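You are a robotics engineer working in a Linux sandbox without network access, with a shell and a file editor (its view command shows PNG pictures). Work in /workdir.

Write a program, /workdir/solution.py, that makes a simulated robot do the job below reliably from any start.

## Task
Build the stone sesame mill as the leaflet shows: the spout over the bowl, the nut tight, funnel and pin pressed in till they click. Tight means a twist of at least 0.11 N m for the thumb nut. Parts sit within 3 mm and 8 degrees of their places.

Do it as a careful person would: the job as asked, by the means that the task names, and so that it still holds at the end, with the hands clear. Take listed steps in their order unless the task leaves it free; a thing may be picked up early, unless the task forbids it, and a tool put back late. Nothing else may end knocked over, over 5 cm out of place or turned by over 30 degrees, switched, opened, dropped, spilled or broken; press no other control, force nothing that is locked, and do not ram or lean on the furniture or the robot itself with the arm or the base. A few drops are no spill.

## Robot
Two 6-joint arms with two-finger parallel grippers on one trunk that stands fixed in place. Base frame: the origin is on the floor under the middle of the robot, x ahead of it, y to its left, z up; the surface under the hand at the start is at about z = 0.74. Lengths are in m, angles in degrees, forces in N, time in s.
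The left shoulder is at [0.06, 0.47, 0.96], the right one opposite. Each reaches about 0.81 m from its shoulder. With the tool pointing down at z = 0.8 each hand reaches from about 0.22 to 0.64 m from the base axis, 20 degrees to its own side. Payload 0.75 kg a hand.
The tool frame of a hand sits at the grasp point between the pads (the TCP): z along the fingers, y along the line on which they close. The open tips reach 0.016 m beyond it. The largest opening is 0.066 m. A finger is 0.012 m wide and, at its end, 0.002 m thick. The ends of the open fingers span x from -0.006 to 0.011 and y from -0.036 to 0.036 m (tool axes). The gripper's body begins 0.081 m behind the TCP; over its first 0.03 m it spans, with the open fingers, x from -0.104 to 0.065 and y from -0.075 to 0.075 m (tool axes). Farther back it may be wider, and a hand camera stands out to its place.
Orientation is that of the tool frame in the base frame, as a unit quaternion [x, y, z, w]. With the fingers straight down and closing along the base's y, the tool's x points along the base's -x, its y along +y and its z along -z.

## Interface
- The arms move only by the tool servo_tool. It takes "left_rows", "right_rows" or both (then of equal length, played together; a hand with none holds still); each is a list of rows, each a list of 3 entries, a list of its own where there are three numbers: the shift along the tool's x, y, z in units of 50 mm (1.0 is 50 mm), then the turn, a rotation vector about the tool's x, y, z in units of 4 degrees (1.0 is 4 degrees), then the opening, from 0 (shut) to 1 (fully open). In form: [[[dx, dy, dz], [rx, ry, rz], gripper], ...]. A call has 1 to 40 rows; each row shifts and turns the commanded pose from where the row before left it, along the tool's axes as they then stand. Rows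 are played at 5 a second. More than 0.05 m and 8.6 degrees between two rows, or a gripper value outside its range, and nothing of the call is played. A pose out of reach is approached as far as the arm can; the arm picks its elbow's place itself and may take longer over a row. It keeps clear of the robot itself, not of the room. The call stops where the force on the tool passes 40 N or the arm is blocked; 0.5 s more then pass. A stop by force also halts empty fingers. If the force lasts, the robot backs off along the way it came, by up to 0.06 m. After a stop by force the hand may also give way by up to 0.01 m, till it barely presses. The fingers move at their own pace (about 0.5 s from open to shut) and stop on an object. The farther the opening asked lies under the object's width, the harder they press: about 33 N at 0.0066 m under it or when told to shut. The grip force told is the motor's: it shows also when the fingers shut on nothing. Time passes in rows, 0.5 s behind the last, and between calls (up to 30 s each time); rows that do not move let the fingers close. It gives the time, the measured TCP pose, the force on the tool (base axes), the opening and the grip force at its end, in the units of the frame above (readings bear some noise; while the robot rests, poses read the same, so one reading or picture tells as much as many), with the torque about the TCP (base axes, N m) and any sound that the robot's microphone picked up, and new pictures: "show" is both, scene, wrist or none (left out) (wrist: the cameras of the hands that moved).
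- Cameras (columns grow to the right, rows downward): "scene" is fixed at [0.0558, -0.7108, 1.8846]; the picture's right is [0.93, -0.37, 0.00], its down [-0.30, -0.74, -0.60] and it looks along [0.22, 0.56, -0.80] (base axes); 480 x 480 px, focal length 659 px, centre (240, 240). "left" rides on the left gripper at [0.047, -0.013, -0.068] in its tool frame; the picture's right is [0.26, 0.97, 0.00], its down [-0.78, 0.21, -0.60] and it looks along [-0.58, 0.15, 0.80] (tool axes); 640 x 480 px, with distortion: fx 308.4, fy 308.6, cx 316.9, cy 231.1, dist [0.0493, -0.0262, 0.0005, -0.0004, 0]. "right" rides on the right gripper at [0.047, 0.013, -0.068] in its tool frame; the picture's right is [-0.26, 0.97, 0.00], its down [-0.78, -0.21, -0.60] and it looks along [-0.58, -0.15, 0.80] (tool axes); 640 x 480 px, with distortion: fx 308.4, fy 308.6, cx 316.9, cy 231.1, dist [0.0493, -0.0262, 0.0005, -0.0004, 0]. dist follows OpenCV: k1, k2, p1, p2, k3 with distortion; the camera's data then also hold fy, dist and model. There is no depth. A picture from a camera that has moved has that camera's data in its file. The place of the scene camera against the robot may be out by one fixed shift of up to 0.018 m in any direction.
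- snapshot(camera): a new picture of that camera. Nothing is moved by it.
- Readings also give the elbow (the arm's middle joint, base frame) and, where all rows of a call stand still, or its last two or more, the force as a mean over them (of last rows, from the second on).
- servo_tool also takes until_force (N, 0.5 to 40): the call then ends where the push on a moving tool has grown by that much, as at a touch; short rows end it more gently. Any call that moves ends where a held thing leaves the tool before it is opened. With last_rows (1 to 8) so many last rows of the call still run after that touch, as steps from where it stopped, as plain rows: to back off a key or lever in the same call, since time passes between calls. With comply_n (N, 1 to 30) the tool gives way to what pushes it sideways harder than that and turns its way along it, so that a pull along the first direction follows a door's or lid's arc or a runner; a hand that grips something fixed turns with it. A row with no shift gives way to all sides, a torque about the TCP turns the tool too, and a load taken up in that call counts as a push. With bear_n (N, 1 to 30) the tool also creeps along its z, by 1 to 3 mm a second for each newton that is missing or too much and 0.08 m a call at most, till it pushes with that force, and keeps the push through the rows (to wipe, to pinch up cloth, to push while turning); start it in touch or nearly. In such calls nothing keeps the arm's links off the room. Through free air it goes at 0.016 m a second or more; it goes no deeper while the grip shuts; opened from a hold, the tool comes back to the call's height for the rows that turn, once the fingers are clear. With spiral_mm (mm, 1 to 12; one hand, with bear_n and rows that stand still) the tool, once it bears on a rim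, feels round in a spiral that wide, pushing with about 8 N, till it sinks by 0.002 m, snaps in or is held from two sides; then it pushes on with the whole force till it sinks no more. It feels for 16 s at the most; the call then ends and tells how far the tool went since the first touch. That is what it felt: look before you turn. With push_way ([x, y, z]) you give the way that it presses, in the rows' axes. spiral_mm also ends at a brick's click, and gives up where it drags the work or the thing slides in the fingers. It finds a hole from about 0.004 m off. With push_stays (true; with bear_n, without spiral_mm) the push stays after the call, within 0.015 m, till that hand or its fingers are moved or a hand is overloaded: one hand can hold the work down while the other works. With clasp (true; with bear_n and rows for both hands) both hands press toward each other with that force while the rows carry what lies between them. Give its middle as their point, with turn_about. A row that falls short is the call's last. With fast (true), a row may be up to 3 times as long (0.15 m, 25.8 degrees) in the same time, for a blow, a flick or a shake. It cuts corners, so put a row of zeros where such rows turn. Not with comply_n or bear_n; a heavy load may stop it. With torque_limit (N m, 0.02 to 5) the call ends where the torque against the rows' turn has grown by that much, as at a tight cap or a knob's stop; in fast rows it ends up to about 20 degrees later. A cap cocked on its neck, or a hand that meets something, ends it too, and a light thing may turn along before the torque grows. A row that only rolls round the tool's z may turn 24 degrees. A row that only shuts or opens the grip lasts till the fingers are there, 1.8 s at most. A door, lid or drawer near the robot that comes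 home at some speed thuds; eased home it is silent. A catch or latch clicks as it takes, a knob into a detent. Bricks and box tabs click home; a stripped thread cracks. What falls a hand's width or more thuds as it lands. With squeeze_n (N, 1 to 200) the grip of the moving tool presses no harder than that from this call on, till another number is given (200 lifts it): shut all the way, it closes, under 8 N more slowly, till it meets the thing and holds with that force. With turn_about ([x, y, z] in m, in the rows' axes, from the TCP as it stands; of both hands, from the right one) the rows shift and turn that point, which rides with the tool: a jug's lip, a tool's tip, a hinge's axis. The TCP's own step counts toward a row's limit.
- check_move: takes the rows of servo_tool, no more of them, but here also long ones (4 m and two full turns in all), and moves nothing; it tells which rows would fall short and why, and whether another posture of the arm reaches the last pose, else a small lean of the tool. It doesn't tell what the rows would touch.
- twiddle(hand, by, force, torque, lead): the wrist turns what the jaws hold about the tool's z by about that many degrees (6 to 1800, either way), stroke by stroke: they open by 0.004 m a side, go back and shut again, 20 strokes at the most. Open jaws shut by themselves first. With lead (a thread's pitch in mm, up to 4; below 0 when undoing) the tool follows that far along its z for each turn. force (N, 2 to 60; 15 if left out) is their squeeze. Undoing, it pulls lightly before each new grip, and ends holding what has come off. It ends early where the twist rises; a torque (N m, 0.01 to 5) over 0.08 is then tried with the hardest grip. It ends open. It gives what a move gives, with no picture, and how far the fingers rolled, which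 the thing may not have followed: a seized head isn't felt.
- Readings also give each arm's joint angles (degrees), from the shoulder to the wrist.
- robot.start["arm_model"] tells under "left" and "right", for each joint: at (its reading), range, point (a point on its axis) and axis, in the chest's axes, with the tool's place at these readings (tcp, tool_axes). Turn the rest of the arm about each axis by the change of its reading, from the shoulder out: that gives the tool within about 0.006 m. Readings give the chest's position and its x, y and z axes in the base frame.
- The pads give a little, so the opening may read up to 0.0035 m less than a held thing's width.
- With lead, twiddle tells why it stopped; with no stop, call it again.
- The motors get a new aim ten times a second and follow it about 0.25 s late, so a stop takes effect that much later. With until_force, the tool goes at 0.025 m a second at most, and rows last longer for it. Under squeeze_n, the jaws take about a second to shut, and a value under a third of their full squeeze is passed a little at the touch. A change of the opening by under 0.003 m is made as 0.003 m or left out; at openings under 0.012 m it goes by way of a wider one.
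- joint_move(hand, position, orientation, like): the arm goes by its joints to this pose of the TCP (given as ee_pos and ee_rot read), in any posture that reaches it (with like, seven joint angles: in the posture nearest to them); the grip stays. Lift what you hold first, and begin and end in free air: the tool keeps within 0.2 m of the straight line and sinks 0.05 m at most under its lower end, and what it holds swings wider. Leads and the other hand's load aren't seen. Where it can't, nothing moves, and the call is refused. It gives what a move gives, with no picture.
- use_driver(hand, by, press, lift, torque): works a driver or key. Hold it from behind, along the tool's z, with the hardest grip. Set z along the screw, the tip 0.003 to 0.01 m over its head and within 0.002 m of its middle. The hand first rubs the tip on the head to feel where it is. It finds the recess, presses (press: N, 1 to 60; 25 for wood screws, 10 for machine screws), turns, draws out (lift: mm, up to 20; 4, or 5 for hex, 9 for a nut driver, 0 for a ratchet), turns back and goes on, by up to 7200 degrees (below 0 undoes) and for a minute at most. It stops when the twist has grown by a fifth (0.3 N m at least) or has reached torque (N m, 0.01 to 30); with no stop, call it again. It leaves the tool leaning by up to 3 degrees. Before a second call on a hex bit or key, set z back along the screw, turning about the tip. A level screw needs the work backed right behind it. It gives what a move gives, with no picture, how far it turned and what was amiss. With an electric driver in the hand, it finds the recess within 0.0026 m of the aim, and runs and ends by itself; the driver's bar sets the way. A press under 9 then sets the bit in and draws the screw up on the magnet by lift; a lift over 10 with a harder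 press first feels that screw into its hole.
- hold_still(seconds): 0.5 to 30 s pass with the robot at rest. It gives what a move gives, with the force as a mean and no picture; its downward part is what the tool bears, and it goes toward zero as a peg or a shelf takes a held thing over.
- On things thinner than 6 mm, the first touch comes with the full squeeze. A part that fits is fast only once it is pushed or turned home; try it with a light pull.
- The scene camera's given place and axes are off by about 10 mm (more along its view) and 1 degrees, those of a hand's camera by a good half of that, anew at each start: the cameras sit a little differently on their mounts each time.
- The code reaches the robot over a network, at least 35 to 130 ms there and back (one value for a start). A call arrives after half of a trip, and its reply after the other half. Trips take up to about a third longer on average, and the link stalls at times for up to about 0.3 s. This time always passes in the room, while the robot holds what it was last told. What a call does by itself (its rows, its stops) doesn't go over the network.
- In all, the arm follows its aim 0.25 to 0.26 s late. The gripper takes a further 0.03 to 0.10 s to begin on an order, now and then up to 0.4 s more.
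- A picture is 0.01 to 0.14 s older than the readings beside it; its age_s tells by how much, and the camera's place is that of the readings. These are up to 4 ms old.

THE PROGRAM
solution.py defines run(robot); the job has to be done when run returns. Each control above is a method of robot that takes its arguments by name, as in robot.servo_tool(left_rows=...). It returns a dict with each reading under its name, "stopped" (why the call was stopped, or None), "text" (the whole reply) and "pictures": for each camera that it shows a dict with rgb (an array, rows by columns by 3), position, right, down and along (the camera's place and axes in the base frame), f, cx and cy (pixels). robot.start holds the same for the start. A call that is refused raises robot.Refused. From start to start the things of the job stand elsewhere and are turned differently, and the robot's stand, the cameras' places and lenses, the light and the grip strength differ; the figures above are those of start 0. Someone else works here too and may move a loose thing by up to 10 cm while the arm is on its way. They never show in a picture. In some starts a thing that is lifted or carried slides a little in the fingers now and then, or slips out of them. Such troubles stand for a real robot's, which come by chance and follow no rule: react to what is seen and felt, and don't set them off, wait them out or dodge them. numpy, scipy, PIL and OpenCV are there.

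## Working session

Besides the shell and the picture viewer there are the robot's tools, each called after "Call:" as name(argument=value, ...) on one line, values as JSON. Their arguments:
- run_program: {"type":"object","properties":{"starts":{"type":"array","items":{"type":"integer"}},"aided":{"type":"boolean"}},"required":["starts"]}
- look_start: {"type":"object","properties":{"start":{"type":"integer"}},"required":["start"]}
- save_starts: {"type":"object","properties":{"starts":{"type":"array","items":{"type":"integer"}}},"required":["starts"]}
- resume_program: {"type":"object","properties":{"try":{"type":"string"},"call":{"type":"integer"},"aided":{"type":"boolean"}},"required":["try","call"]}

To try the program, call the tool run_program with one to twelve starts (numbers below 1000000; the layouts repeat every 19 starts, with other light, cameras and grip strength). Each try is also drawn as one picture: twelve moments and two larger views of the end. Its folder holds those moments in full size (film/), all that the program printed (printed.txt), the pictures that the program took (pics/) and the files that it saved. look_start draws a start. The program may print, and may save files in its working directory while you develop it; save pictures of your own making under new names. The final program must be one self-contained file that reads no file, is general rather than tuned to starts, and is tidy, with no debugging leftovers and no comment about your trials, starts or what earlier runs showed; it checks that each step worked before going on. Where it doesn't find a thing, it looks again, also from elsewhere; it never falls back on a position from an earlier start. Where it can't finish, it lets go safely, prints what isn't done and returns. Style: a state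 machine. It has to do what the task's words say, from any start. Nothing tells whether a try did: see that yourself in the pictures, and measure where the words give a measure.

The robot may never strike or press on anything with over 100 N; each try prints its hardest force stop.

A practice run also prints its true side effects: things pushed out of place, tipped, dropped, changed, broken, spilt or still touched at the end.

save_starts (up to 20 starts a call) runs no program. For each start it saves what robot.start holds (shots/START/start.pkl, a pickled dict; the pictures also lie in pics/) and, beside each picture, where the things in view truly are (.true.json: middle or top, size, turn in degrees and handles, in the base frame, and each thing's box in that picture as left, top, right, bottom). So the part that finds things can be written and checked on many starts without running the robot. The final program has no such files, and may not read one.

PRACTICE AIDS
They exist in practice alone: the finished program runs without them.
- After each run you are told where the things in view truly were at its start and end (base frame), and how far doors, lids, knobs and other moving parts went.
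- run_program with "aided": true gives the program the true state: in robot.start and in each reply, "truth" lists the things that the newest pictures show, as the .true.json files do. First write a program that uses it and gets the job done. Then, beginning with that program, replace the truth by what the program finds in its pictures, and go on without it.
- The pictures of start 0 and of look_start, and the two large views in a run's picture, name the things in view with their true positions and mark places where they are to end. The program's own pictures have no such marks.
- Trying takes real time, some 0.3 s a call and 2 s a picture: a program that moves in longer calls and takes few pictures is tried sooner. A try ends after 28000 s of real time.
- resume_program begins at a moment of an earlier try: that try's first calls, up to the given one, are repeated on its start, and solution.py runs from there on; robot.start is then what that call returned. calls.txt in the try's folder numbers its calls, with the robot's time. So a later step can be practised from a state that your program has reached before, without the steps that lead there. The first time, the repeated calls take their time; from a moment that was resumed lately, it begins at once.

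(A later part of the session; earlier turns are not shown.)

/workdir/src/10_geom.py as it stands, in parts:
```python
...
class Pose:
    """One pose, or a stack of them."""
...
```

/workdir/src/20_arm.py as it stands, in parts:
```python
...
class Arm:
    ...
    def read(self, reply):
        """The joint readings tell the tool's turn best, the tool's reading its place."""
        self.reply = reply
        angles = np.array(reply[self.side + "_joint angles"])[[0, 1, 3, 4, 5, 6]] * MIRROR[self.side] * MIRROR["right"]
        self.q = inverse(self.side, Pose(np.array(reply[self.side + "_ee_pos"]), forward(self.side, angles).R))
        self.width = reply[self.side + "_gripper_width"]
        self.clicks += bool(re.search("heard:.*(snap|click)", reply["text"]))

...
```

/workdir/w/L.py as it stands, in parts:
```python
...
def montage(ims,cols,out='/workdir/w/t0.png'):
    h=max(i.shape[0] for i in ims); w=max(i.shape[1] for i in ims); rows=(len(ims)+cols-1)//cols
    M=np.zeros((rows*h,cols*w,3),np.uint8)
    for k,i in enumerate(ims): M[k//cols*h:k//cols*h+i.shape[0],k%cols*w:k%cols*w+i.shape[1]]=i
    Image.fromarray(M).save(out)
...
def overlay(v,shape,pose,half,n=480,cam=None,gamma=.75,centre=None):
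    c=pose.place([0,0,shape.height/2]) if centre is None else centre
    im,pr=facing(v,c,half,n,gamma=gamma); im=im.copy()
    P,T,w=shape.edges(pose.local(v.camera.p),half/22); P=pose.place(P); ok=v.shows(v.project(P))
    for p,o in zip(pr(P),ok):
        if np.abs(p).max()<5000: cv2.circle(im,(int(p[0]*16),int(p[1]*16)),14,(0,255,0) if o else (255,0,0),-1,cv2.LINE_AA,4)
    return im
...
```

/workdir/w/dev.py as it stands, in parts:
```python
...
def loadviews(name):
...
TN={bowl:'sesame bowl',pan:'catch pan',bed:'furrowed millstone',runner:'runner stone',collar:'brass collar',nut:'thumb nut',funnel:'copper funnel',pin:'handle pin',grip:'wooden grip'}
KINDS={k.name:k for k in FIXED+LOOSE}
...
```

```bash
cd /workdir && grep -E "find thumb|seek thumb|inspect thumb" runs/029_start34/log.txt | head -12 | cut -c1-260; cat w/L.py | head -60; sed -n 1,220p src/50_find.py
```

```text
   find thumb nut [([0.563, -0.194, 0.757], 0.49, 0.36, 0.249)] [0.561, -0.197, 0.756]
   inspect thumb nut right sup 0.33 moved [-0.9 -0.   0.1] tilt 2 yaw -58.8  hover -2.2 [ 0.562  -0.1941  0.7573] [0.561, -0.197, 0.756] -101.0
   seek thumb nut [([0.562, -0.194, 0.758], 0.827, 0.41, 0.37)]
   inspect thumb nut right sup 0.33 moved [ 0.1  0.4 -0.6] tilt 0 yaw 0.0  hover -1.8 [ 0.5623 -0.1939  0.7573] [0.561, -0.197, 0.756] -101.0
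   seek thumb nut [([0.449, -0.148, 0.756], 0.07, 0.21, 0.055)]
   inspect thumb nut right sup 0.11 moved [-0.3 -1.2  0.7] tilt 61 yaw 125.4  hover 0.7 [ 0.4486 -0.1494  0.7562] [0.561, -0.197, 0.756] -101.0
   seek thumb nut [([0.477, -0.134, 0.755], 0.033, 0.15, 0.027), ([0.476, -0.062, 0.754], 0.03, 0.23, 0.04), ([0.409, -0.151, 0.76], 0.027, 0.24, 0.039)]
   seek thumb nut [([0.563, -0.194, 0.757], 0.606, 0.35, 0.275)]
   inspect thumb nut right sup 0.33 moved [-0.6  0.2  0.1] tilt 0 yaw -0.0  hover -1.6 [ 0.5624 -0.194   0.7575] [0.561, -0.197, 0.756] -101.0
   seek thumb nut [([0.354, -0.169, 0.759], 0.088, 0.31, 0.093), ([0.238, 0.091, 0.748], 0.071, 0.38, 0.101), ([0.241, -0.104, 0.753], 0.064, 0.39, 0.099)]
   inspect thumb nut left sup 0.17 moved [-4.4  3.2  3. ] tilt 83 yaw 0.8  hover -5.1 [0.2337 0.0942 0.7512] [0.561, -0.197, 0.756] -101.0
   seek thumb nut [([0.354, -0.169, 0.759], 0.088, 0.31, 0.093), ([0.241, -0.104, 0.753], 0.064, 0.39, 0.099), ([0.241, -0.073, 0.753], 0.061, 0.31, 0.076)]
import glob,sys
for _f in sorted(glob.glob('/workdir/src/*.py'))+['/workdir/w/dev.py']: exec(compile(open(_f).read(),_f,'exec'))
from PIL import Image, ImageDraw
def montage(ims,cols,out='/workdir/w/t0.png'):
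    h=max(i.shape[0] for i in ims); w=max(i.shape[1] for i in ims); rows=(len(ims)+cols-1)//cols
    M=np.zeros((rows*h,cols*w,3),np.uint8)
    for k,i in enumerate(ims): M[k//cols*h:k//cols*h+i.shape[0],k%cols*w:k%cols*w+i.shape[1]]=i
    Image.fromarray(M).save(out)
def facing(v,centre,half,n=400,up=UP,gamma=1.0):
    "re-rendered picture looking straight at centre, world up on top; returns image and projector"
    c=v.camera; z=unit(np.array(centre)-c.p); x=unit(np.cross(z,up)); y=np.cross(z,x); R=np.c_[x,y,z]
    f=n/2/half*np.linalg.norm(np.array(centre)-c.p); K=np.array([[f,0,n/2],[0,f,n/2],[0,0,1]])
    H=v.K@c.R.T@R@np.linalg.inv(K)
    im=cv2.warpPerspective(v.rgb,H,(n,n),flags=cv2.WARP_INVERSE_MAP|cv2.INTER_CUBIC)
    if gamma!=1: im=(255*(im/255.)**gamma).astype(np.uint8)
    def pr(P):
        L=(np.asarray(P)-c.p)@R; return L[...,:2]/L[...,2:]*f+n/2
    return im,pr
NAME={'sesame bowl':'BOWL','catch pan':'PAN','furrowed millstone':'BED','runner stone':'RUNNER','brass collar':'COLLAR','thumb nut':'NUT','copper funnel':'FUNNEL','handle pin':'PIN','wooden grip':'GRIP','mill base':'BASE'}
def overlay(v,shape,pose,half,n=480,cam=None,gamma=.75,centre=None):
    c=pose.place([0,0,shape.height/2]) if centre is None else centre
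    im,pr=facing(v,c,half,n,gamma=gamma); im=im.copy()
    P,T,w=shape.edges(pose.local(v.camera.p),half/22); P=pose.place(P); ok=v.shows(v.project(P))
    for p,o in zip(pr(P),ok):
        if np.abs(p).max()<5000: cv2.circle(im,(int(p[0]*16),int(p[1]*16)),14,(0,255,0) if o else (255,0,0),-1,cv2.LINE_AA,4)
    return im
def sees(v,p,dmax=.35):
    L=v.camera.local(p); return L[2]>.03 and np.linalg.norm(L)<dmax and v.shows(v.pixels(L))
def tilt_of(pose): return angle_between(pose.axis,UP)
def truth_fit(n,t,V,dmax=.42):
    sh=globals()[NAME[n]]; c=np.array(t['centre'])
    if n=='catch pan': c=c-about_z(t['yaw'])[:,0]*.014
    vs=[v for v in V if sees(v,c,dmax)]; best=None
    for az in (range(0,360,30) if t['tilt']>3 else [0]):
        R=about_z(az)@about_y(t['tilt']) if t['tilt']>3 else about_z(t['yaw']); g=Pose(c-R[:,2]*sh.height/2,R)
        if not vs: return None,vs,None
        f=fit_shape(sh,g,in_room(vs),freedom(3,2,1,8 if t['tilt']>3 else 1,UP) if t['tilt']<=3 else freedom(3,2,4,10))
        if best is None or f.support>best.support: best=f
    return best,vs,(best.pose.place([0,0,sh.height/2])-c)*1e3
def truth_report(V,T):
    for n in NAME:
        if n in T and n not in('mill base','handle pin','copper funnel'):
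            f,vs,d=truth_fit(n,T[n],V)
            if f: print('    %-20s'%n,T[n]['centre'],len(vs),'sup %.2f'%f.support,d.round(1))
SV={**{s:f'/workdir/w/sv{s}.pkl' for s in (0,1,5)},**{s:f'/workdir/runs/012_start{s}/v.pkl' for s in (2,3,4,6,7,8,9,10)}}
def tune(build,par,cases,keys=None,steps=(1,.5,.25),spread=None,rounds=2):
    "cases: [pose, views]; coordinate ascent on support"
    spread=freedom(.6,.6,.4,.6) if spread is None else spread
    def ev(p,keep=False):
        sh=build(**p); s=0
        for c in cases:
            f=fit_shape(sh,c[0],in_room(c[1]),spread,searches=0); s+=f.support
            if keep: c[0]=f.pose
        return s/len(cases)
    ev(par,True); best=ev(par); print('start %.3f'%best)
    for st in steps:
        for r in range(rounds):
            for k in keys or par:
                for d in (st,-st):
                    while True:
# ---------------------------------------------------------------- finding things on the table

AREA_CORNER, AREA_SIZE, CELL = np.array([0.17, -0.72]), np.array([0.64, 1.44]), 2 * MM


def area_spots(cell, height):
    axes = (AREA_CORNER[k] + cell * np.arange(round(AREA_SIZE[k] / cell)) for k in (0, 1))
    return np.stack(np.meshgrid(*axes, height, indexing="ij"), -1)[:, :, 0]


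def cells_of(points):
    cells = np.round((np.asarray(points)[..., :2] - AREA_CORNER) / CELL)
    return tuple(np.moveaxis(np.clip(cells, 0, np.round(AREA_SIZE / CELL) - 1).astype(int), -1, 0))


def on_slab(kind, pose, points, margin=0.0):
    """Which points lie over the rectangle of a board or of the base."""
    corners, local = kind.shape.wires[:4, 0, :2], pose.local(points)[..., :2]
    return ((local > corners.min(0) - margin) & (local < corners.max(0) + margin)).all(-1)


def log_tones(rgb):
    red, green, blue = np.moveaxis(np.log(np.asarray(rgb, np.float32) + 4), -1, 0)
    return np.stack([red - green, green - blue, (red + green + blue) / 3], -1)


def table_tones(view):
    """Tones at a grid of spots on the table's plane that the view shows."""
    local = view.camera.local(area_spots(8 * MM, TABLE_TOP)[10:64, 15:150].reshape(-1, 3))
    pixels = view.pixels(local)
    return log_tones(sample(view.rgb, pixels[None])[0][view.shows(pixels) & (local[:, 2] > 0.05)])


def colour_cast(views):
    """A camera's tone of the grey table, which is the brightest and least brown large surface."""
    tones = np.vstack([table_tones(view) for view in views])
    plain = tones @ [-3, -3, 1]
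    return np.median(tones[plain > np.percentile(plain, 65)], 0)


def white_of(view):
    tones, cast = table_tones(view), view.arm.cast
    grey = tones[np.abs(tones[:, :2] - cast[:2]).max(1) < 0.05, 2]
    return np.r_[cast[:2], np.percentile(grey, 60) if len(grey) > 60 else cast[2]].astype(np.float32)


def tone_density(tones, tone):
    mean, spread = np.float32(tone)
    return (1 + (((tones - mean) / spread) ** 2).sum(-1) / 5) ** -4 / spread.prod()


class Mosaic:
    """Several views laid on one level plane: their tones, and the edges on which they agree."""

    def __init__(self, views, level, cell):
        self.cell, self.spots = cell, area_spots(cell, level).astype(np.float32)
        size = self.spots.shape[:2]
        total, self.tones = np.zeros(size, np.float32), np.zeros((*size, 3), np.float32)
        self.edges = np.zeros((2, *size), np.float32)
        for view in views:
            camera = view.camera
            local = (self.spots - np.float32(camera.p)) @ np.float32(camera.R)
            pixels = view.pixels(local)
            shown = cv2.erode(np.uint8(view.shows(pixels) & (local[..., 2] > 0.05)), np.ones((5, 5), np.uint8))
            weight = shown * np.float32((camera.p[2] - level) ** 2 / np.einsum("ijk,ijk->ij", local, local)) ** 2
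            tones = log_tones(sample(cv2.GaussianBlur(view.rgb, (0, 0), 400 * cell), pixels)) - white_of(view)
            dx, dy = (cv2.Sobel(tones, -1, *order, scale=0.25) for order in ((0, 1), (1, 0)))
            xx, yy, xy = (np.einsum("ijk,ijk->ij", a, b) for a, b in ((dx, dx), (dy, dy), (dx, dy)))
            self.edges += weight * np.array([xx - yy, 2 * xy]) / (xx + yy + 0.1 ** 2)
            self.tones += weight[..., None] * tones
            total += weight
        self.seen = total > 0.05
        self.edges /= total + 0.05
        self.tones /= total[..., None] + 1e-6

    def chance(self, tone, boards):
        """How likely each cell has this tone rather than that of the ground there or of some coloured part."""
        wood = np.full(self.seen.shape, 0.0 if boards else 0.5, np.float32)
        for kind, pose in boards.items():
            wood += 0.5 * on_slab(kind, pose, self.spots, 5 * MM) + 0.5 * on_slab(kind, pose, self.spots, -5 * MM)
        rivals = [(wood + 0.02, WOOD_TONE), (np.abs(1.02 - wood), TABLE_TONE)]
        rivals += [(0.5, kind.tone) for kind in (pan, collar, funnel, grip)]
        own = tone_density(self.tones, tone)
        rest = sum(share * tone_density(self.tones, other) for share, other in rivals if other is not tone)
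        return np.float32(own / (own + rest + 2) * self.seen)

    def match(self, chance, points, tangents):
        """For every cell: how well a thing with this outline from above fits the edges there, has the tone
        there and stands out by it from the ground round about."""
        half = int(np.abs(points[:, :2]).max() / self.cell) + 6
        cells = np.round(points[:, :2] / self.cell).astype(np.int32) + half
        doubled = 2 * np.arctan2(tangents[:, 0], -tangents[:, 1])
        agreement = 0
        for edges, part in zip(self.edges, (np.cos(doubled), np.sin(doubled))):
            kernel = np.zeros((2 * half + 1,) * 2, np.float32)
            np.add.at(kernel, tuple(cells.T), part / (len(cells) + 20))
            agreement = agreement + cv2.filter2D(edges, -1, kernel, borderType=cv2.BORDER_CONSTANT)
        inside = cv2.fillConvexPoly(np.zeros_like(kernel), cv2.convexHull(cells[:, ::-1].copy()), 1)
        around = cv2.dilate(inside, np.ones((9, 9))) - cv2.dilate(inside, np.ones((3, 3)))
        tone, beside = (cv2.filter2D(chance, -1, area / area.sum(), borderType=cv2.BORDER_CONSTANT) for area in (inside, around))
        return np.maximum(agreement + 0.05 + 0.7 * np.maximum(tone - 3 * beside, 0), 0) * tone


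def resting(kind, rotation, x, y):
    """The pose of a thing that is turned so and rests, on table or board, with its middle over x, y."""
    (r, z), axis = kind.shape.outline.T, rotation[:, 2]
    lowest = (z * axis[2] - r * np.hypot(axis[0], axis[1])).min() if kind in LOOSE else 4 * MM
    foot = np.array([x, y, 0]) - axis * [1, 1, 0] * kind.shape.height / 2
    return Pose(foot + UP * (TABLE_TOP + 4 * MM - lowest), rotation)


def attitudes(kind, tilts):
    if kind in FIXED:
        return [about_z(yaw) for yaw in range(0, kind.period, 4)]
    return [about_z(heading) @ about_y(tilt) for tilt in tilts
            for heading in range(0, 360, 360 if tilt % 180 == 0 else 60 if tilt < 50 else 20)]


def middle_of(kind, pose):
    return pose.place([0, 0, kind.shape.height / 2])


def showing(views, point, most):
    """The views that show a point from nearest."""
    local = [(view, view.camera.local(point)) for view in views]
    near = [(np.linalg.norm(p), n) for n, (view, p) in enumerate(local) if p[2] > 0.03 and view.shows(view.pixels(p))]
    return [views[n] for distance, n in sorted(near)[:most] if distance < 0.5]


def fleck_depth(pose, sights):
    """How much darker than their surroundings the runner's flecks are in the pictures, if it lies so."""
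    depths = []
    for view, camera in sights:
        grey, seen = np.log(view.rgb.mean(2, dtype=np.float32) + 4), camera.inverse() @ pose
        core, halo = (sample(grey, view.pixels(seen.place(FLECKS[:, None] + ring(radius, 0, count=8) * MM))).mean(1)
                      for radius in (0.9, 3.5))
        shown = view.shows(view.pixels(seen.place(FLECKS))) & ~RUNNER.hides(FLECKS, pose.local(camera.p))
        depths += list(np.clip(halo - core, -0.08, 0.08)[shown])
    return np.mean(depths or [0.0])


def oriented(kind, pose, sights, others=()):
    """The pose of a thing that isn't round, turned about its axis the way the pictures show."""
    pose = best_spin(kind.shape, pose, sights, kind.period, others)
    pose = fit_shape(kind.shape, pose, sights, freedom(0.5, 0.5, 0.3, 2), others, 1).pose
    if kind is runner:
        return max((pose, pose @ upright([0, 0, 0], 180)), key=lambda end: fleck_depth(end, sights))
    return pose


def fit_resting(kind, guess, sights, others=(), hover=lambda kind, pose: 0.0):
    """Fits a loose thing about where a guess puts its middle, trying the ways in which it may rest there.
    `hover` tells how far a pose is above the ground."""
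    def attempt(pose, flat, sights, searches):
        slack = min(9.0, 0.2 / kind.shape.radius)
        level = flat and abs(pose.axis[2]) > 0.99
        spread = freedom(3, 2.5 if flat else 3.5, 0.5 if level else 1.5 if flat else slack, 2 if kind.period else slack)
        fit = fit_shape(kind.shape, pose, sights, spread, others, searches)
        sunk = np.clip((-hover(kind, fit.pose) - 4 * MM) / 0.015, 0, 0.5)
        return replace(fit, support=fit.support * ((1.0 if flat else 0.9) - sunk)), flat

    x, y, _ = middle_of(kind, guess)
    starts = [(resting(kind, rotation, x, y), flat) for flat, tilts in ((True, kind.tilts), (False, kind.props))
              for rotation in attitudes(kind, tilts)]
    starts = [(pose.moved(-hover(kind, pose) * UP), flat) for pose, flat in starts]
    rough = sorted((attempt(pose, flat, sights[:2], 1) for pose, flat in starts), key=lambda entry: -entry[0].support)
    starts = [(guess, False), starts[0]] + [(fit.pose, flat) for fit, flat in rough[:3]]
    best, flat = max((attempt(pose, flat, sights, 2) for pose, flat in starts), key=lambda entry: entry[0].support)
    return attempt(oriented(kind, best.pose, sights, others), flat, sights, 1)[0] if kind.period else best


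class Finder:
    """Looks for things in a set of views. `boards` holds the poses of the boards as far as they are known."""

    def __init__(self, views, boards):
        self.views, self.boards, self.mosaics = views, boards, {}

    def mosaic(self, level, cell):
        level = round(level / 0.008 - 0.5) * 0.008 + 0.004
        if (level, cell) not in self.mosaics:
            self.mosaics[level, cell] = Mosaic(self.views, level, cell)
        return self.mosaics[level, cell]

    def guesses(self, kind, allowed):
        """The likeliest poses of a thing with their scores, at places apart from each other."""
        cell = CELL if kind in LOOSE and kind.shape.radius < 0.04 else 2 * CELL
        rotations = attitudes(kind, [tilt for tilt in kind.tilts if tilt < 100])
        best, which, chances = 0, 0, {}
        for number, rotation in enumerate(rotations):
            pose = resting(kind, rotation, 0, 0)
            points, tangents, _ = kind.shape.edges(pose.local([0, 0.001, 1.1]), cell)
            points, tangents = pose.place(points), tangents @ rotation.T
            mosaic = self.mosaic(np.median(points[:, 2]), cell)
            if mosaic not in chances:
                chances[mosaic] = mosaic.chance(kind.tone, {} if kind in FIXED else self.boards)
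            score = mosaic.match(chances[mosaic], points, tangents)
            best, which = np.maximum(best, score), np.where(score > best, number, which)
        best = best * allowed[cells_of(mosaic.spots)]
        peaks = np.argwhere((best == ndimage.maximum_filter(best, int(0.04 / cell))) & (best > max(0.02, 0.5 * best.max())))
        peaks = sorted(map(tuple, peaks), key=lambda peak: -best[peak])[:3]
        return [(resting(kind, rotations[which[peak]], *mosaic.spots[peak][:2]), best[peak]) for peak in peaks]

    def settle(self, kind, guess):
        if kind in LOOSE:
            return fit_resting(kind, guess, in_room(showing(self.views, middle_of(kind, guess), 4)))
        fits = [fit_shape(kind.shape, guess @ upright([0, 0, 0], yaw), in_room(self.views), freedom(4, 2, 0.2, 2))
                for yaw in ([0] if kind is base else range(0, kind.period, 90))]
        return max(fits, key=lambda fit: fit.support)

    def find(self, kind, allowed):
        """The fit of a thing whose middle lies in the allowed cells of the area, or None."""
        fits = [(self.settle(kind, guess), score) for guess, score in self.guesses(kind, allowed)]
        self.log[:] = [(middle_of(kind, f.pose).round(3).tolist(), round(float(s), 3), round(float(f.support), 2), round(float(f.support * s ** 0.5), 3)) for f, s in fits]  # DEV
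        fits = [(fit.support * score ** 0.5, fit) for fit, score in fits]
        merit, fit = max(fits, key=lambda entry: entry[0], default=(0.0, None))
        return fit if merit > 0.05 else None

    log = []  # DEV
```

```bash
cd /workdir && cat src/40_shape.py | sed -n 1,108p; sed -n 23,130p src/45_fit.py
```

```text
# ---------------------------------------------------------------- shapes

def ring(radius, height, x=0.0, count=24):
    angles = np.linspace(0, 2 * np.pi, count + 1)
    return np.c_[x + radius * np.cos(angles), radius * np.sin(angles), np.full(count + 1, height)]


def rectangle(x0, x1, half_width, height):
    return np.array([[x0, -half_width, height], [x1, -half_width, height], [x1, half_width, height],
                     [x0, half_width, height], [x0, -half_width, height]], float)


def pieces(starts, ends, spacing):
    """Middles, directions and line numbers of the short pieces that lines divide into."""
    counts = np.maximum(np.round(np.linalg.norm(ends - starts, axis=1) / spacing), 1).astype(int)
    line = np.repeat(np.arange(len(counts)), counts)
    share = (np.arange(len(line)) - np.repeat(np.cumsum(counts) - counts, counts) + 0.5) / counts[line]
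    return starts[line] + share[:, None] * (ends - starts)[line], unit(ends - starts)[line], line


class Shape:
    """A solid of revolution about z, from its outline (radius, height) in mm, run through anticlockwise.

    `wires` are further sharp edges, each a polyline with the direction it can be seen from. `blocks` are
    further solids, each an upright prism: x, y, half length, half width, added radius, top. `notch` is the
    half angle about the x axis in which the outermost rim is missing.
    """

    CELL, HALO = 0.25 * MM, 0.04

    def __init__(self, outline, wires=(), blocks=(), notch=0.0):
        self.outline = np.array(outline or [(0, 0), (0, 1), (0, 2)], float) * MM
        self.radius, self.height = self.outline.max(0)
        self.notch, self.blocks = notch, np.array(blocks, float).reshape(-1, 6) * MM
        self.extent = max([self.radius] + [np.hypot(abs(x) + a, abs(y) + b) + r for x, y, a, b, r, _ in self.blocks])
        along = np.roll(self.outline, -1, 0) - self.outline
        self.normals = unit(np.c_[along[:, 1], -along[:, 0]])
        lines = [(a * MM, b * MM, facing) for wire, facing in wires
                 for a, b in zip(np.array(wire, float), np.array(wire, float)[1:])]
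        self.wires = np.array(lines, float).reshape(-1, 3, 3)
        self.wire_length = np.linalg.norm(self.wires[:, 1] - self.wires[:, 0], axis=1).sum()
        inside = np.zeros(np.int32(np.array([self.height, self.radius]) / self.CELL) + 4, np.uint8)
        cv2.fillPoly(inside, [np.int32(np.round(self.outline / self.CELL + [0, 1]))], 1)
        self.core = ndimage.distance_transform_edt(inside) > 2.5
        halo = round(self.HALO / self.CELL)
        self.distances = np.float32(ndimage.distance_transform_edt(1 - np.pad(inside, ((halo, halo), (0, halo)))) * self.CELL)

    def gap(self, points):
        """Distances from points in the solid's frame to the solid, up to the halo's width."""
        x, y, z = points.T
        rows = np.clip((z + self.HALO) / self.CELL + 1.5, 0, self.distances.shape[0] - 1).astype(int)
        gap = self.distances[rows, np.minimum(np.hypot(x, y) / self.CELL + 0.5, self.distances.shape[1] - 1).astype(int)]
        for bx, by, length, width, radius, top in self.blocks:
            beside = np.hypot(np.maximum(np.abs(x - bx) - length, 0), np.maximum(np.abs(y - by) - width, 0)) - radius
            gap = np.minimum(gap, np.hypot(np.maximum(beside, 0), np.maximum(np.maximum(z - top, -z), 0)))
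        return gap

    def hides(self, points, eye):
        """Which points the solid hides from the eye; both are in the solid's frame."""
        direction = unit(eye - points)
        size = np.hypot(self.radius, self.height / 2)
        middle = ((np.array([0, 0, self.height / 2]) - points) * direction).sum(1)
        first = np.clip(middle - size, 0.001, None)
        last = np.clip(middle + size, first, np.linalg.norm(eye - points, axis=1))
        steps = first[:, None] + (last - first)[:, None] * np.linspace(0, 1, 48) ** 1.6
        probes = points[:, None] + steps[..., None] * direction[:, None]
        rows = np.clip(probes[..., 2] / self.CELL + 1.5, 0, self.core.shape[0] - 1).astype(int)
        columns = np.clip(np.hypot(probes[..., 0], probes[..., 1]) / self.CELL + 0.5, 0, self.core.shape[1] - 1)
        return self.core[rows, columns.astype(int)].any(1)

    def edges(self, eye, spacing):
        """Points and directions along the contours and sharp edges seen from the eye, and which are wires."""
        (r, z), (nr, nz) = self.outline.T, self.normals.T
        reach, toward = np.hypot(eye[0], eye[1]), np.arctan2(eye[1], eye[0])
        counts = np.where(r > 0, np.maximum(2 * np.pi * r / spacing, 12), 0).astype(int)
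        corner = np.repeat(np.arange(len(r)), counts)
        angle = 2 * np.pi * (np.arange(len(corner)) - np.repeat(np.cumsum(counts) - counts, counts)) / counts[corner]
        front = [nr[k] * (reach * np.cos(angle - toward) - r[corner]) + nz[k] * (eye[2] - z[corner]) > 0
                 for k in (corner - 1, corner)]
        bend = nr[corner - 1] * nz[corner] - nz[corner - 1] * nr[corner]
        keep = ((front[0] != front[1]) & (bend > 0)) | (front[0] & front[1] & (bend > 0.85))
        keep &= (np.cos(angle) <= np.cos(np.radians(self.notch))) | (r[corner] < 0.7 * self.radius)
        corner, angle = corner[keep], angle[keep]
        circles = np.c_[r[corner] * np.cos(angle), r[corner] * np.sin(angle), z[corner]]
        tangents = np.c_[-np.sin(angle), np.cos(angle), np.zeros(len(angle))]
        walls = np.flatnonzero(nr > 0.2)
        grazing = (r - nz * (eye[2] - z) / np.maximum(nr, 0.2))[walls] / reach
        walls, offset = np.tile(walls[np.abs(grazing) < 1], 2), np.arccos(grazing[np.abs(grazing) < 1])
        angle = toward + np.r_[offset, -offset]
        starts, ends = (np.c_[r[k] * np.cos(angle), r[k] * np.sin(angle), z[k]] for k in (walls, (walls + 1) % len(r)))
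        long = np.linalg.norm(ends - starts, axis=1) > 0.6 * spacing
        sides, side_tangents, _ = pieces(starts[long], ends[long], spacing)
        wires = self.wires[((eye - self.wires[:, 0]) * self.wires[:, 2]).sum(1) > 0]
        wire_points, wire_tangents, _ = pieces(wires[:, 0], wires[:, 1], spacing)
        points = np.vstack([circles, sides, wire_points])
        seen = ~self.hides(points, eye)
        wired = np.arange(len(points)) >= len(circles) + len(sides)
        return points[seen], np.vstack([tangents, side_tangents, wire_tangents])[seen], wired[seen]

    @cached_property
    def points(self):
        """Points spread over the surface."""
        corners, spacing = np.c_[self.outline, np.zeros(len(self.outline))], 2 * MM + self.radius / 15
        circles = np.vstack([corners, pieces(corners, np.roll(corners, -1, 0), spacing)[0]])
        return np.vstack([ring(r, z, count=int(2 * np.pi * r / spacing) + 1) for r, z, _ in circles]
                         + [rectangle(x - a, x + a, b, z) for x, _, a, b, _, top in self.blocks for z in (0.7 * top, top)])


def edge_strips(shape, pose, view, camera, reach, others=(), only_wires=False):
    """For each visible piece of edge: the contrast across it at offsets of up to `reach` pixels,
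    and how far it moves, in pixels, as the shape shifts and turns about its middle."""
    middle = pose.place([0, 0, shape.height / 2])
    scale = np.linalg.norm(camera.p - middle) / view.K[0, 0]
    points, tangents, wired = shape.edges(pose.local(camera.p), max(6 * scale, shape.radius / 20, shape.wire_length / 100))
    points, tangents = pose.place(points), tangents @ pose.R.T
    local = camera.local(points)
    pixels = view.pixels(local)
    along = (view.pixels(camera.local(points + 0.2 * scale * tangents)) - pixels) / 0.2
    keep = view.shows(pixels) & (local[:, 2] > 0.02) & (np.linalg.norm(along, axis=1) > 0.3) & (wired | (not only_wires))
    for other, place in others:
        keep[keep] = ~other.hides(place.local(points[keep]), place.local(camera.p))
    if not keep.any():
        return np.zeros((0, 2 * reach + 1)), np.zeros((0, 6))
    points, local, pixels, along = points[keep], local[keep], pixels[keep], unit(along[keep])
    across = np.c_[-along[:, 1], along[:, 0]]
    line = pixels[:, None] + np.arange(-reach - 1, reach + 2)[:, None] * across[:, None]
    strip = sample(view.rgb, line[:, :, None] + np.array([-2.4, -1.2, 0, 1.2, 2.4])[:, None] * along[:, None, None])
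    strip = strip.mean(2) @ OPPONENTS
    contrast = np.linalg.norm(strip[:, 2:] - strip[:, :-2], axis=2) * view.shows(line[:, 1:-1])
    gain = across * view.K.diagonal()[:2] / local[:, 2:]
    by_shift = np.c_[gain, -(gain * local[:, :2]).sum(1) / local[:, 2]] @ camera.R.T
    return contrast, np.c_[by_shift, np.cross(points - middle, by_shift)]


def gather_strips(shape, pose, sights, reach, others=(), only_wires=False):
    strips = [edge_strips(shape, pose, view, camera, reach, others, only_wires) for view, camera in sights]
    return np.vstack([np.zeros((0, 2 * reach + 1))] + [s[0] for s in strips]), np.vstack([np.zeros((0, 6))] + [s[1] for s in strips])


def edge_likeness(contrast):
    """Near 1 on the ridge of a clear edge, near 0 on plain or evenly grainy ground."""
    usual = np.median(contrast, axis=1, keepdims=True)
    ridge = contrast / (ndimage.maximum_filter1d(contrast, 5, axis=1) + 1e-6)
    return ridge ** 2 * contrast ** 2 / (contrast ** 2 + (2.5 + 1.5 * usual) ** 2)


def search_step(likeness, slopes, random):
    """The change, in units of the allowed spread, that brings most of the pieces onto edges."""
    reach, rows = likeness.shape[1] // 2, np.arange(len(likeness))
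    tries = random.normal(size=(500, slopes.shape[1])) * random.uniform(0.2, 1.3, (500, 1))
    tries[0] = 0
    for blur in (2.0, 1.5, 1.2, 0.9, 0.7, 0.5):
        table = np.pad(ndimage.gaussian_filter1d(likeness, blur, axis=1, mode="constant"), ((0, 0), (1, 1)))
        table /= np.percentile(table.max(1), 80) + 1e-6
        columns = np.clip(tries @ slopes.T + reach + 1.5, 0, 2 * reach + 2).astype(int)
        merit = table[rows, columns].mean(1) - 0.006 * (tries ** 2).sum(1)
        best = tries[np.argsort(-merit)[:24]]
        jitter = np.linalg.cholesky(np.linalg.inv(slopes.T @ slopes / len(slopes) / (0.5 * blur) ** 2
                                                  + 6 * np.eye(slopes.shape[1])))
        tries = np.vstack([best, np.repeat(best, 8, 0) + random.normal(size=(192, len(jitter))) @ jitter.T])
    return best[0]


def nearest_ridge(contrast, reach):
    """Offset of the strongest edge within `reach` pixels of each piece, and how clear it is."""
    centre, rows = contrast.shape[1] // 2, np.arange(len(contrast))
    offsets = np.arange(-reach, reach + 1)
    peak = centre + offsets[(contrast[:, centre + offsets] * np.exp(-0.5 * (offsets / reach) ** 2)).argmax(1)]
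    before, at, after = (contrast[rows, peak + k] for k in (-1, 0, 1))
    offset = peak - centre + np.clip(0.5 * (after - before) / np.maximum(2 * at - before - after, 1e-6), -0.5, 0.5)
    return offset, edge_likeness(contrast)[rows, peak] * (at >= np.maximum(before, after))


def gleam(pose, sights):
    """How clearly the pin stands out along its length from the ground on both sides; its edges mirror that ground."""
    marks = []
    for view, camera in sights:
        seen = camera.inverse() @ pose
        axis = seen.place(np.r_[2:10:3, 20:54:4][:, None] * UP * MM)
        across = unit(np.cross(seen.axis, axis))[:, None] * np.array([-9, -7.5, -2, 0, 2, 7.5, 9])[:, None] * MM
        pixels = view.pixels(axis[:, None] + across)
        tones = log_tones(sample(view.rgb, pixels))[view.shows(pixels).all(1)] * [6, 6, 1]
        left, right = (tones[:, 2:5].mean(1) - side.mean(1) for side in (tones[:, :2], tones[:, 5:]))
        marks += list(np.sqrt(np.clip((left * right).sum(1), 0, 1)))
    return np.percentile(marks or [0], 35)


def fit_shape(shape, guess, sights, spread, others=(), searches=2):
    """Moves a shape from a guess, by about `spread`, till its edges lie on those in the pictures.

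    `sights` pairs each view with its camera's pose in the frame of the guess.
    """
    random = np.random.default_rng(0)
    pose, gone = guess, np.zeros(spread.shape[1])
    for stage in range(searches + (2 if searches == 1 else 3)):
        contrast, slopes = gather_strips(shape, pose, sights, 16 if stage < searches else 6, others)
        if len(contrast) < 8:
            return Fit(guess, 0.0, 0)
        slopes = slopes @ spread
        if stage < searches:
            some = random.permutation(len(slopes))[:400]
            step = 0.5 ** stage * search_step(edge_likeness(contrast[some]), 0.5 ** stage * slopes[some], random)
        else:
            offset, clear = nearest_ridge(contrast, 2)
            step = np.zeros_like(gone)
            for _ in range(5):
                weight = clear / (1 + ((offset - slopes @ step) / 0.7) ** 2) * min(1.0, 40 / len(clear)) / 0.5 ** 2
                normal = slopes.T @ (weight[:, None] * slopes) + np.eye(len(gone))
                step = np.linalg.solve(normal, slopes.T @ (weight * offset) - gone)
        gone = gone + step
        pose = nudged(pose, pose.place([0, 0, shape.height / 2]), spread @ step)
    support = np.mean(clear * np.exp(-0.5 * ((offset - slopes @ step) / 0.8) ** 2))
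    return Fit(pose, support + (0.25 * gleam(pose, sights) if shape is PIN else 0), len(clear))


def best_spin(shape, pose, sights, period, others=()):
```

```bash
cd /workdir && export OMP_NUM_THREADS=1 && cat > w/t1.py <<'E'
exec(open('w/L.py').read())
ims=[]
for run,name,idx in (('029_start28','catch pan',-2),('029_start34','thumb nut',0),('029_start29','bowl',-1)):
    arms,V,D=loadviews(f'runs/{run}/v.pkl')
    K=[k for k in D['keep'] if k[0]==name and len(k[2])>=2]
    n,p,vs=K[idx]; kind=KINDS[n]; pose=Pose(*p); print(run,D['truth'].get(TN[kind]))
    for i in vs[:2]: ims.append(overlay(V[i],kind.shape,pose,max(kind.shape.extent*1.3,.035),360))
montage(ims[0::2]+ims[1::2],3)
E
python w/t1.py
```

```text
029_start28 {'name': 'catch pan', 'centre': [0.411, 0.275, 0.78], 'size': [0.168, 0.14, 0.017], 'yaw': -90.0, 'tilt': 22, 'foot_top_z': [0.738, 0.823]}
029_start34 {'name': 'thumb nut', 'centre': [0.561, -0.197, 0.756], 'size': [0.03, 0.03, 0.016], 'yaw': -101.0, 'tilt': 0, 'foot_top_z': [0.748, 0.764]}
029_start29 {'name': 'sesame bowl', 'centre': [0.323, 0.022, 0.781], 'size': [0.058, 0.058, 0.034], 'yaw': 69.0, 'tilt': 6, 'foot_top_z': [0.761, 0.802]}
```

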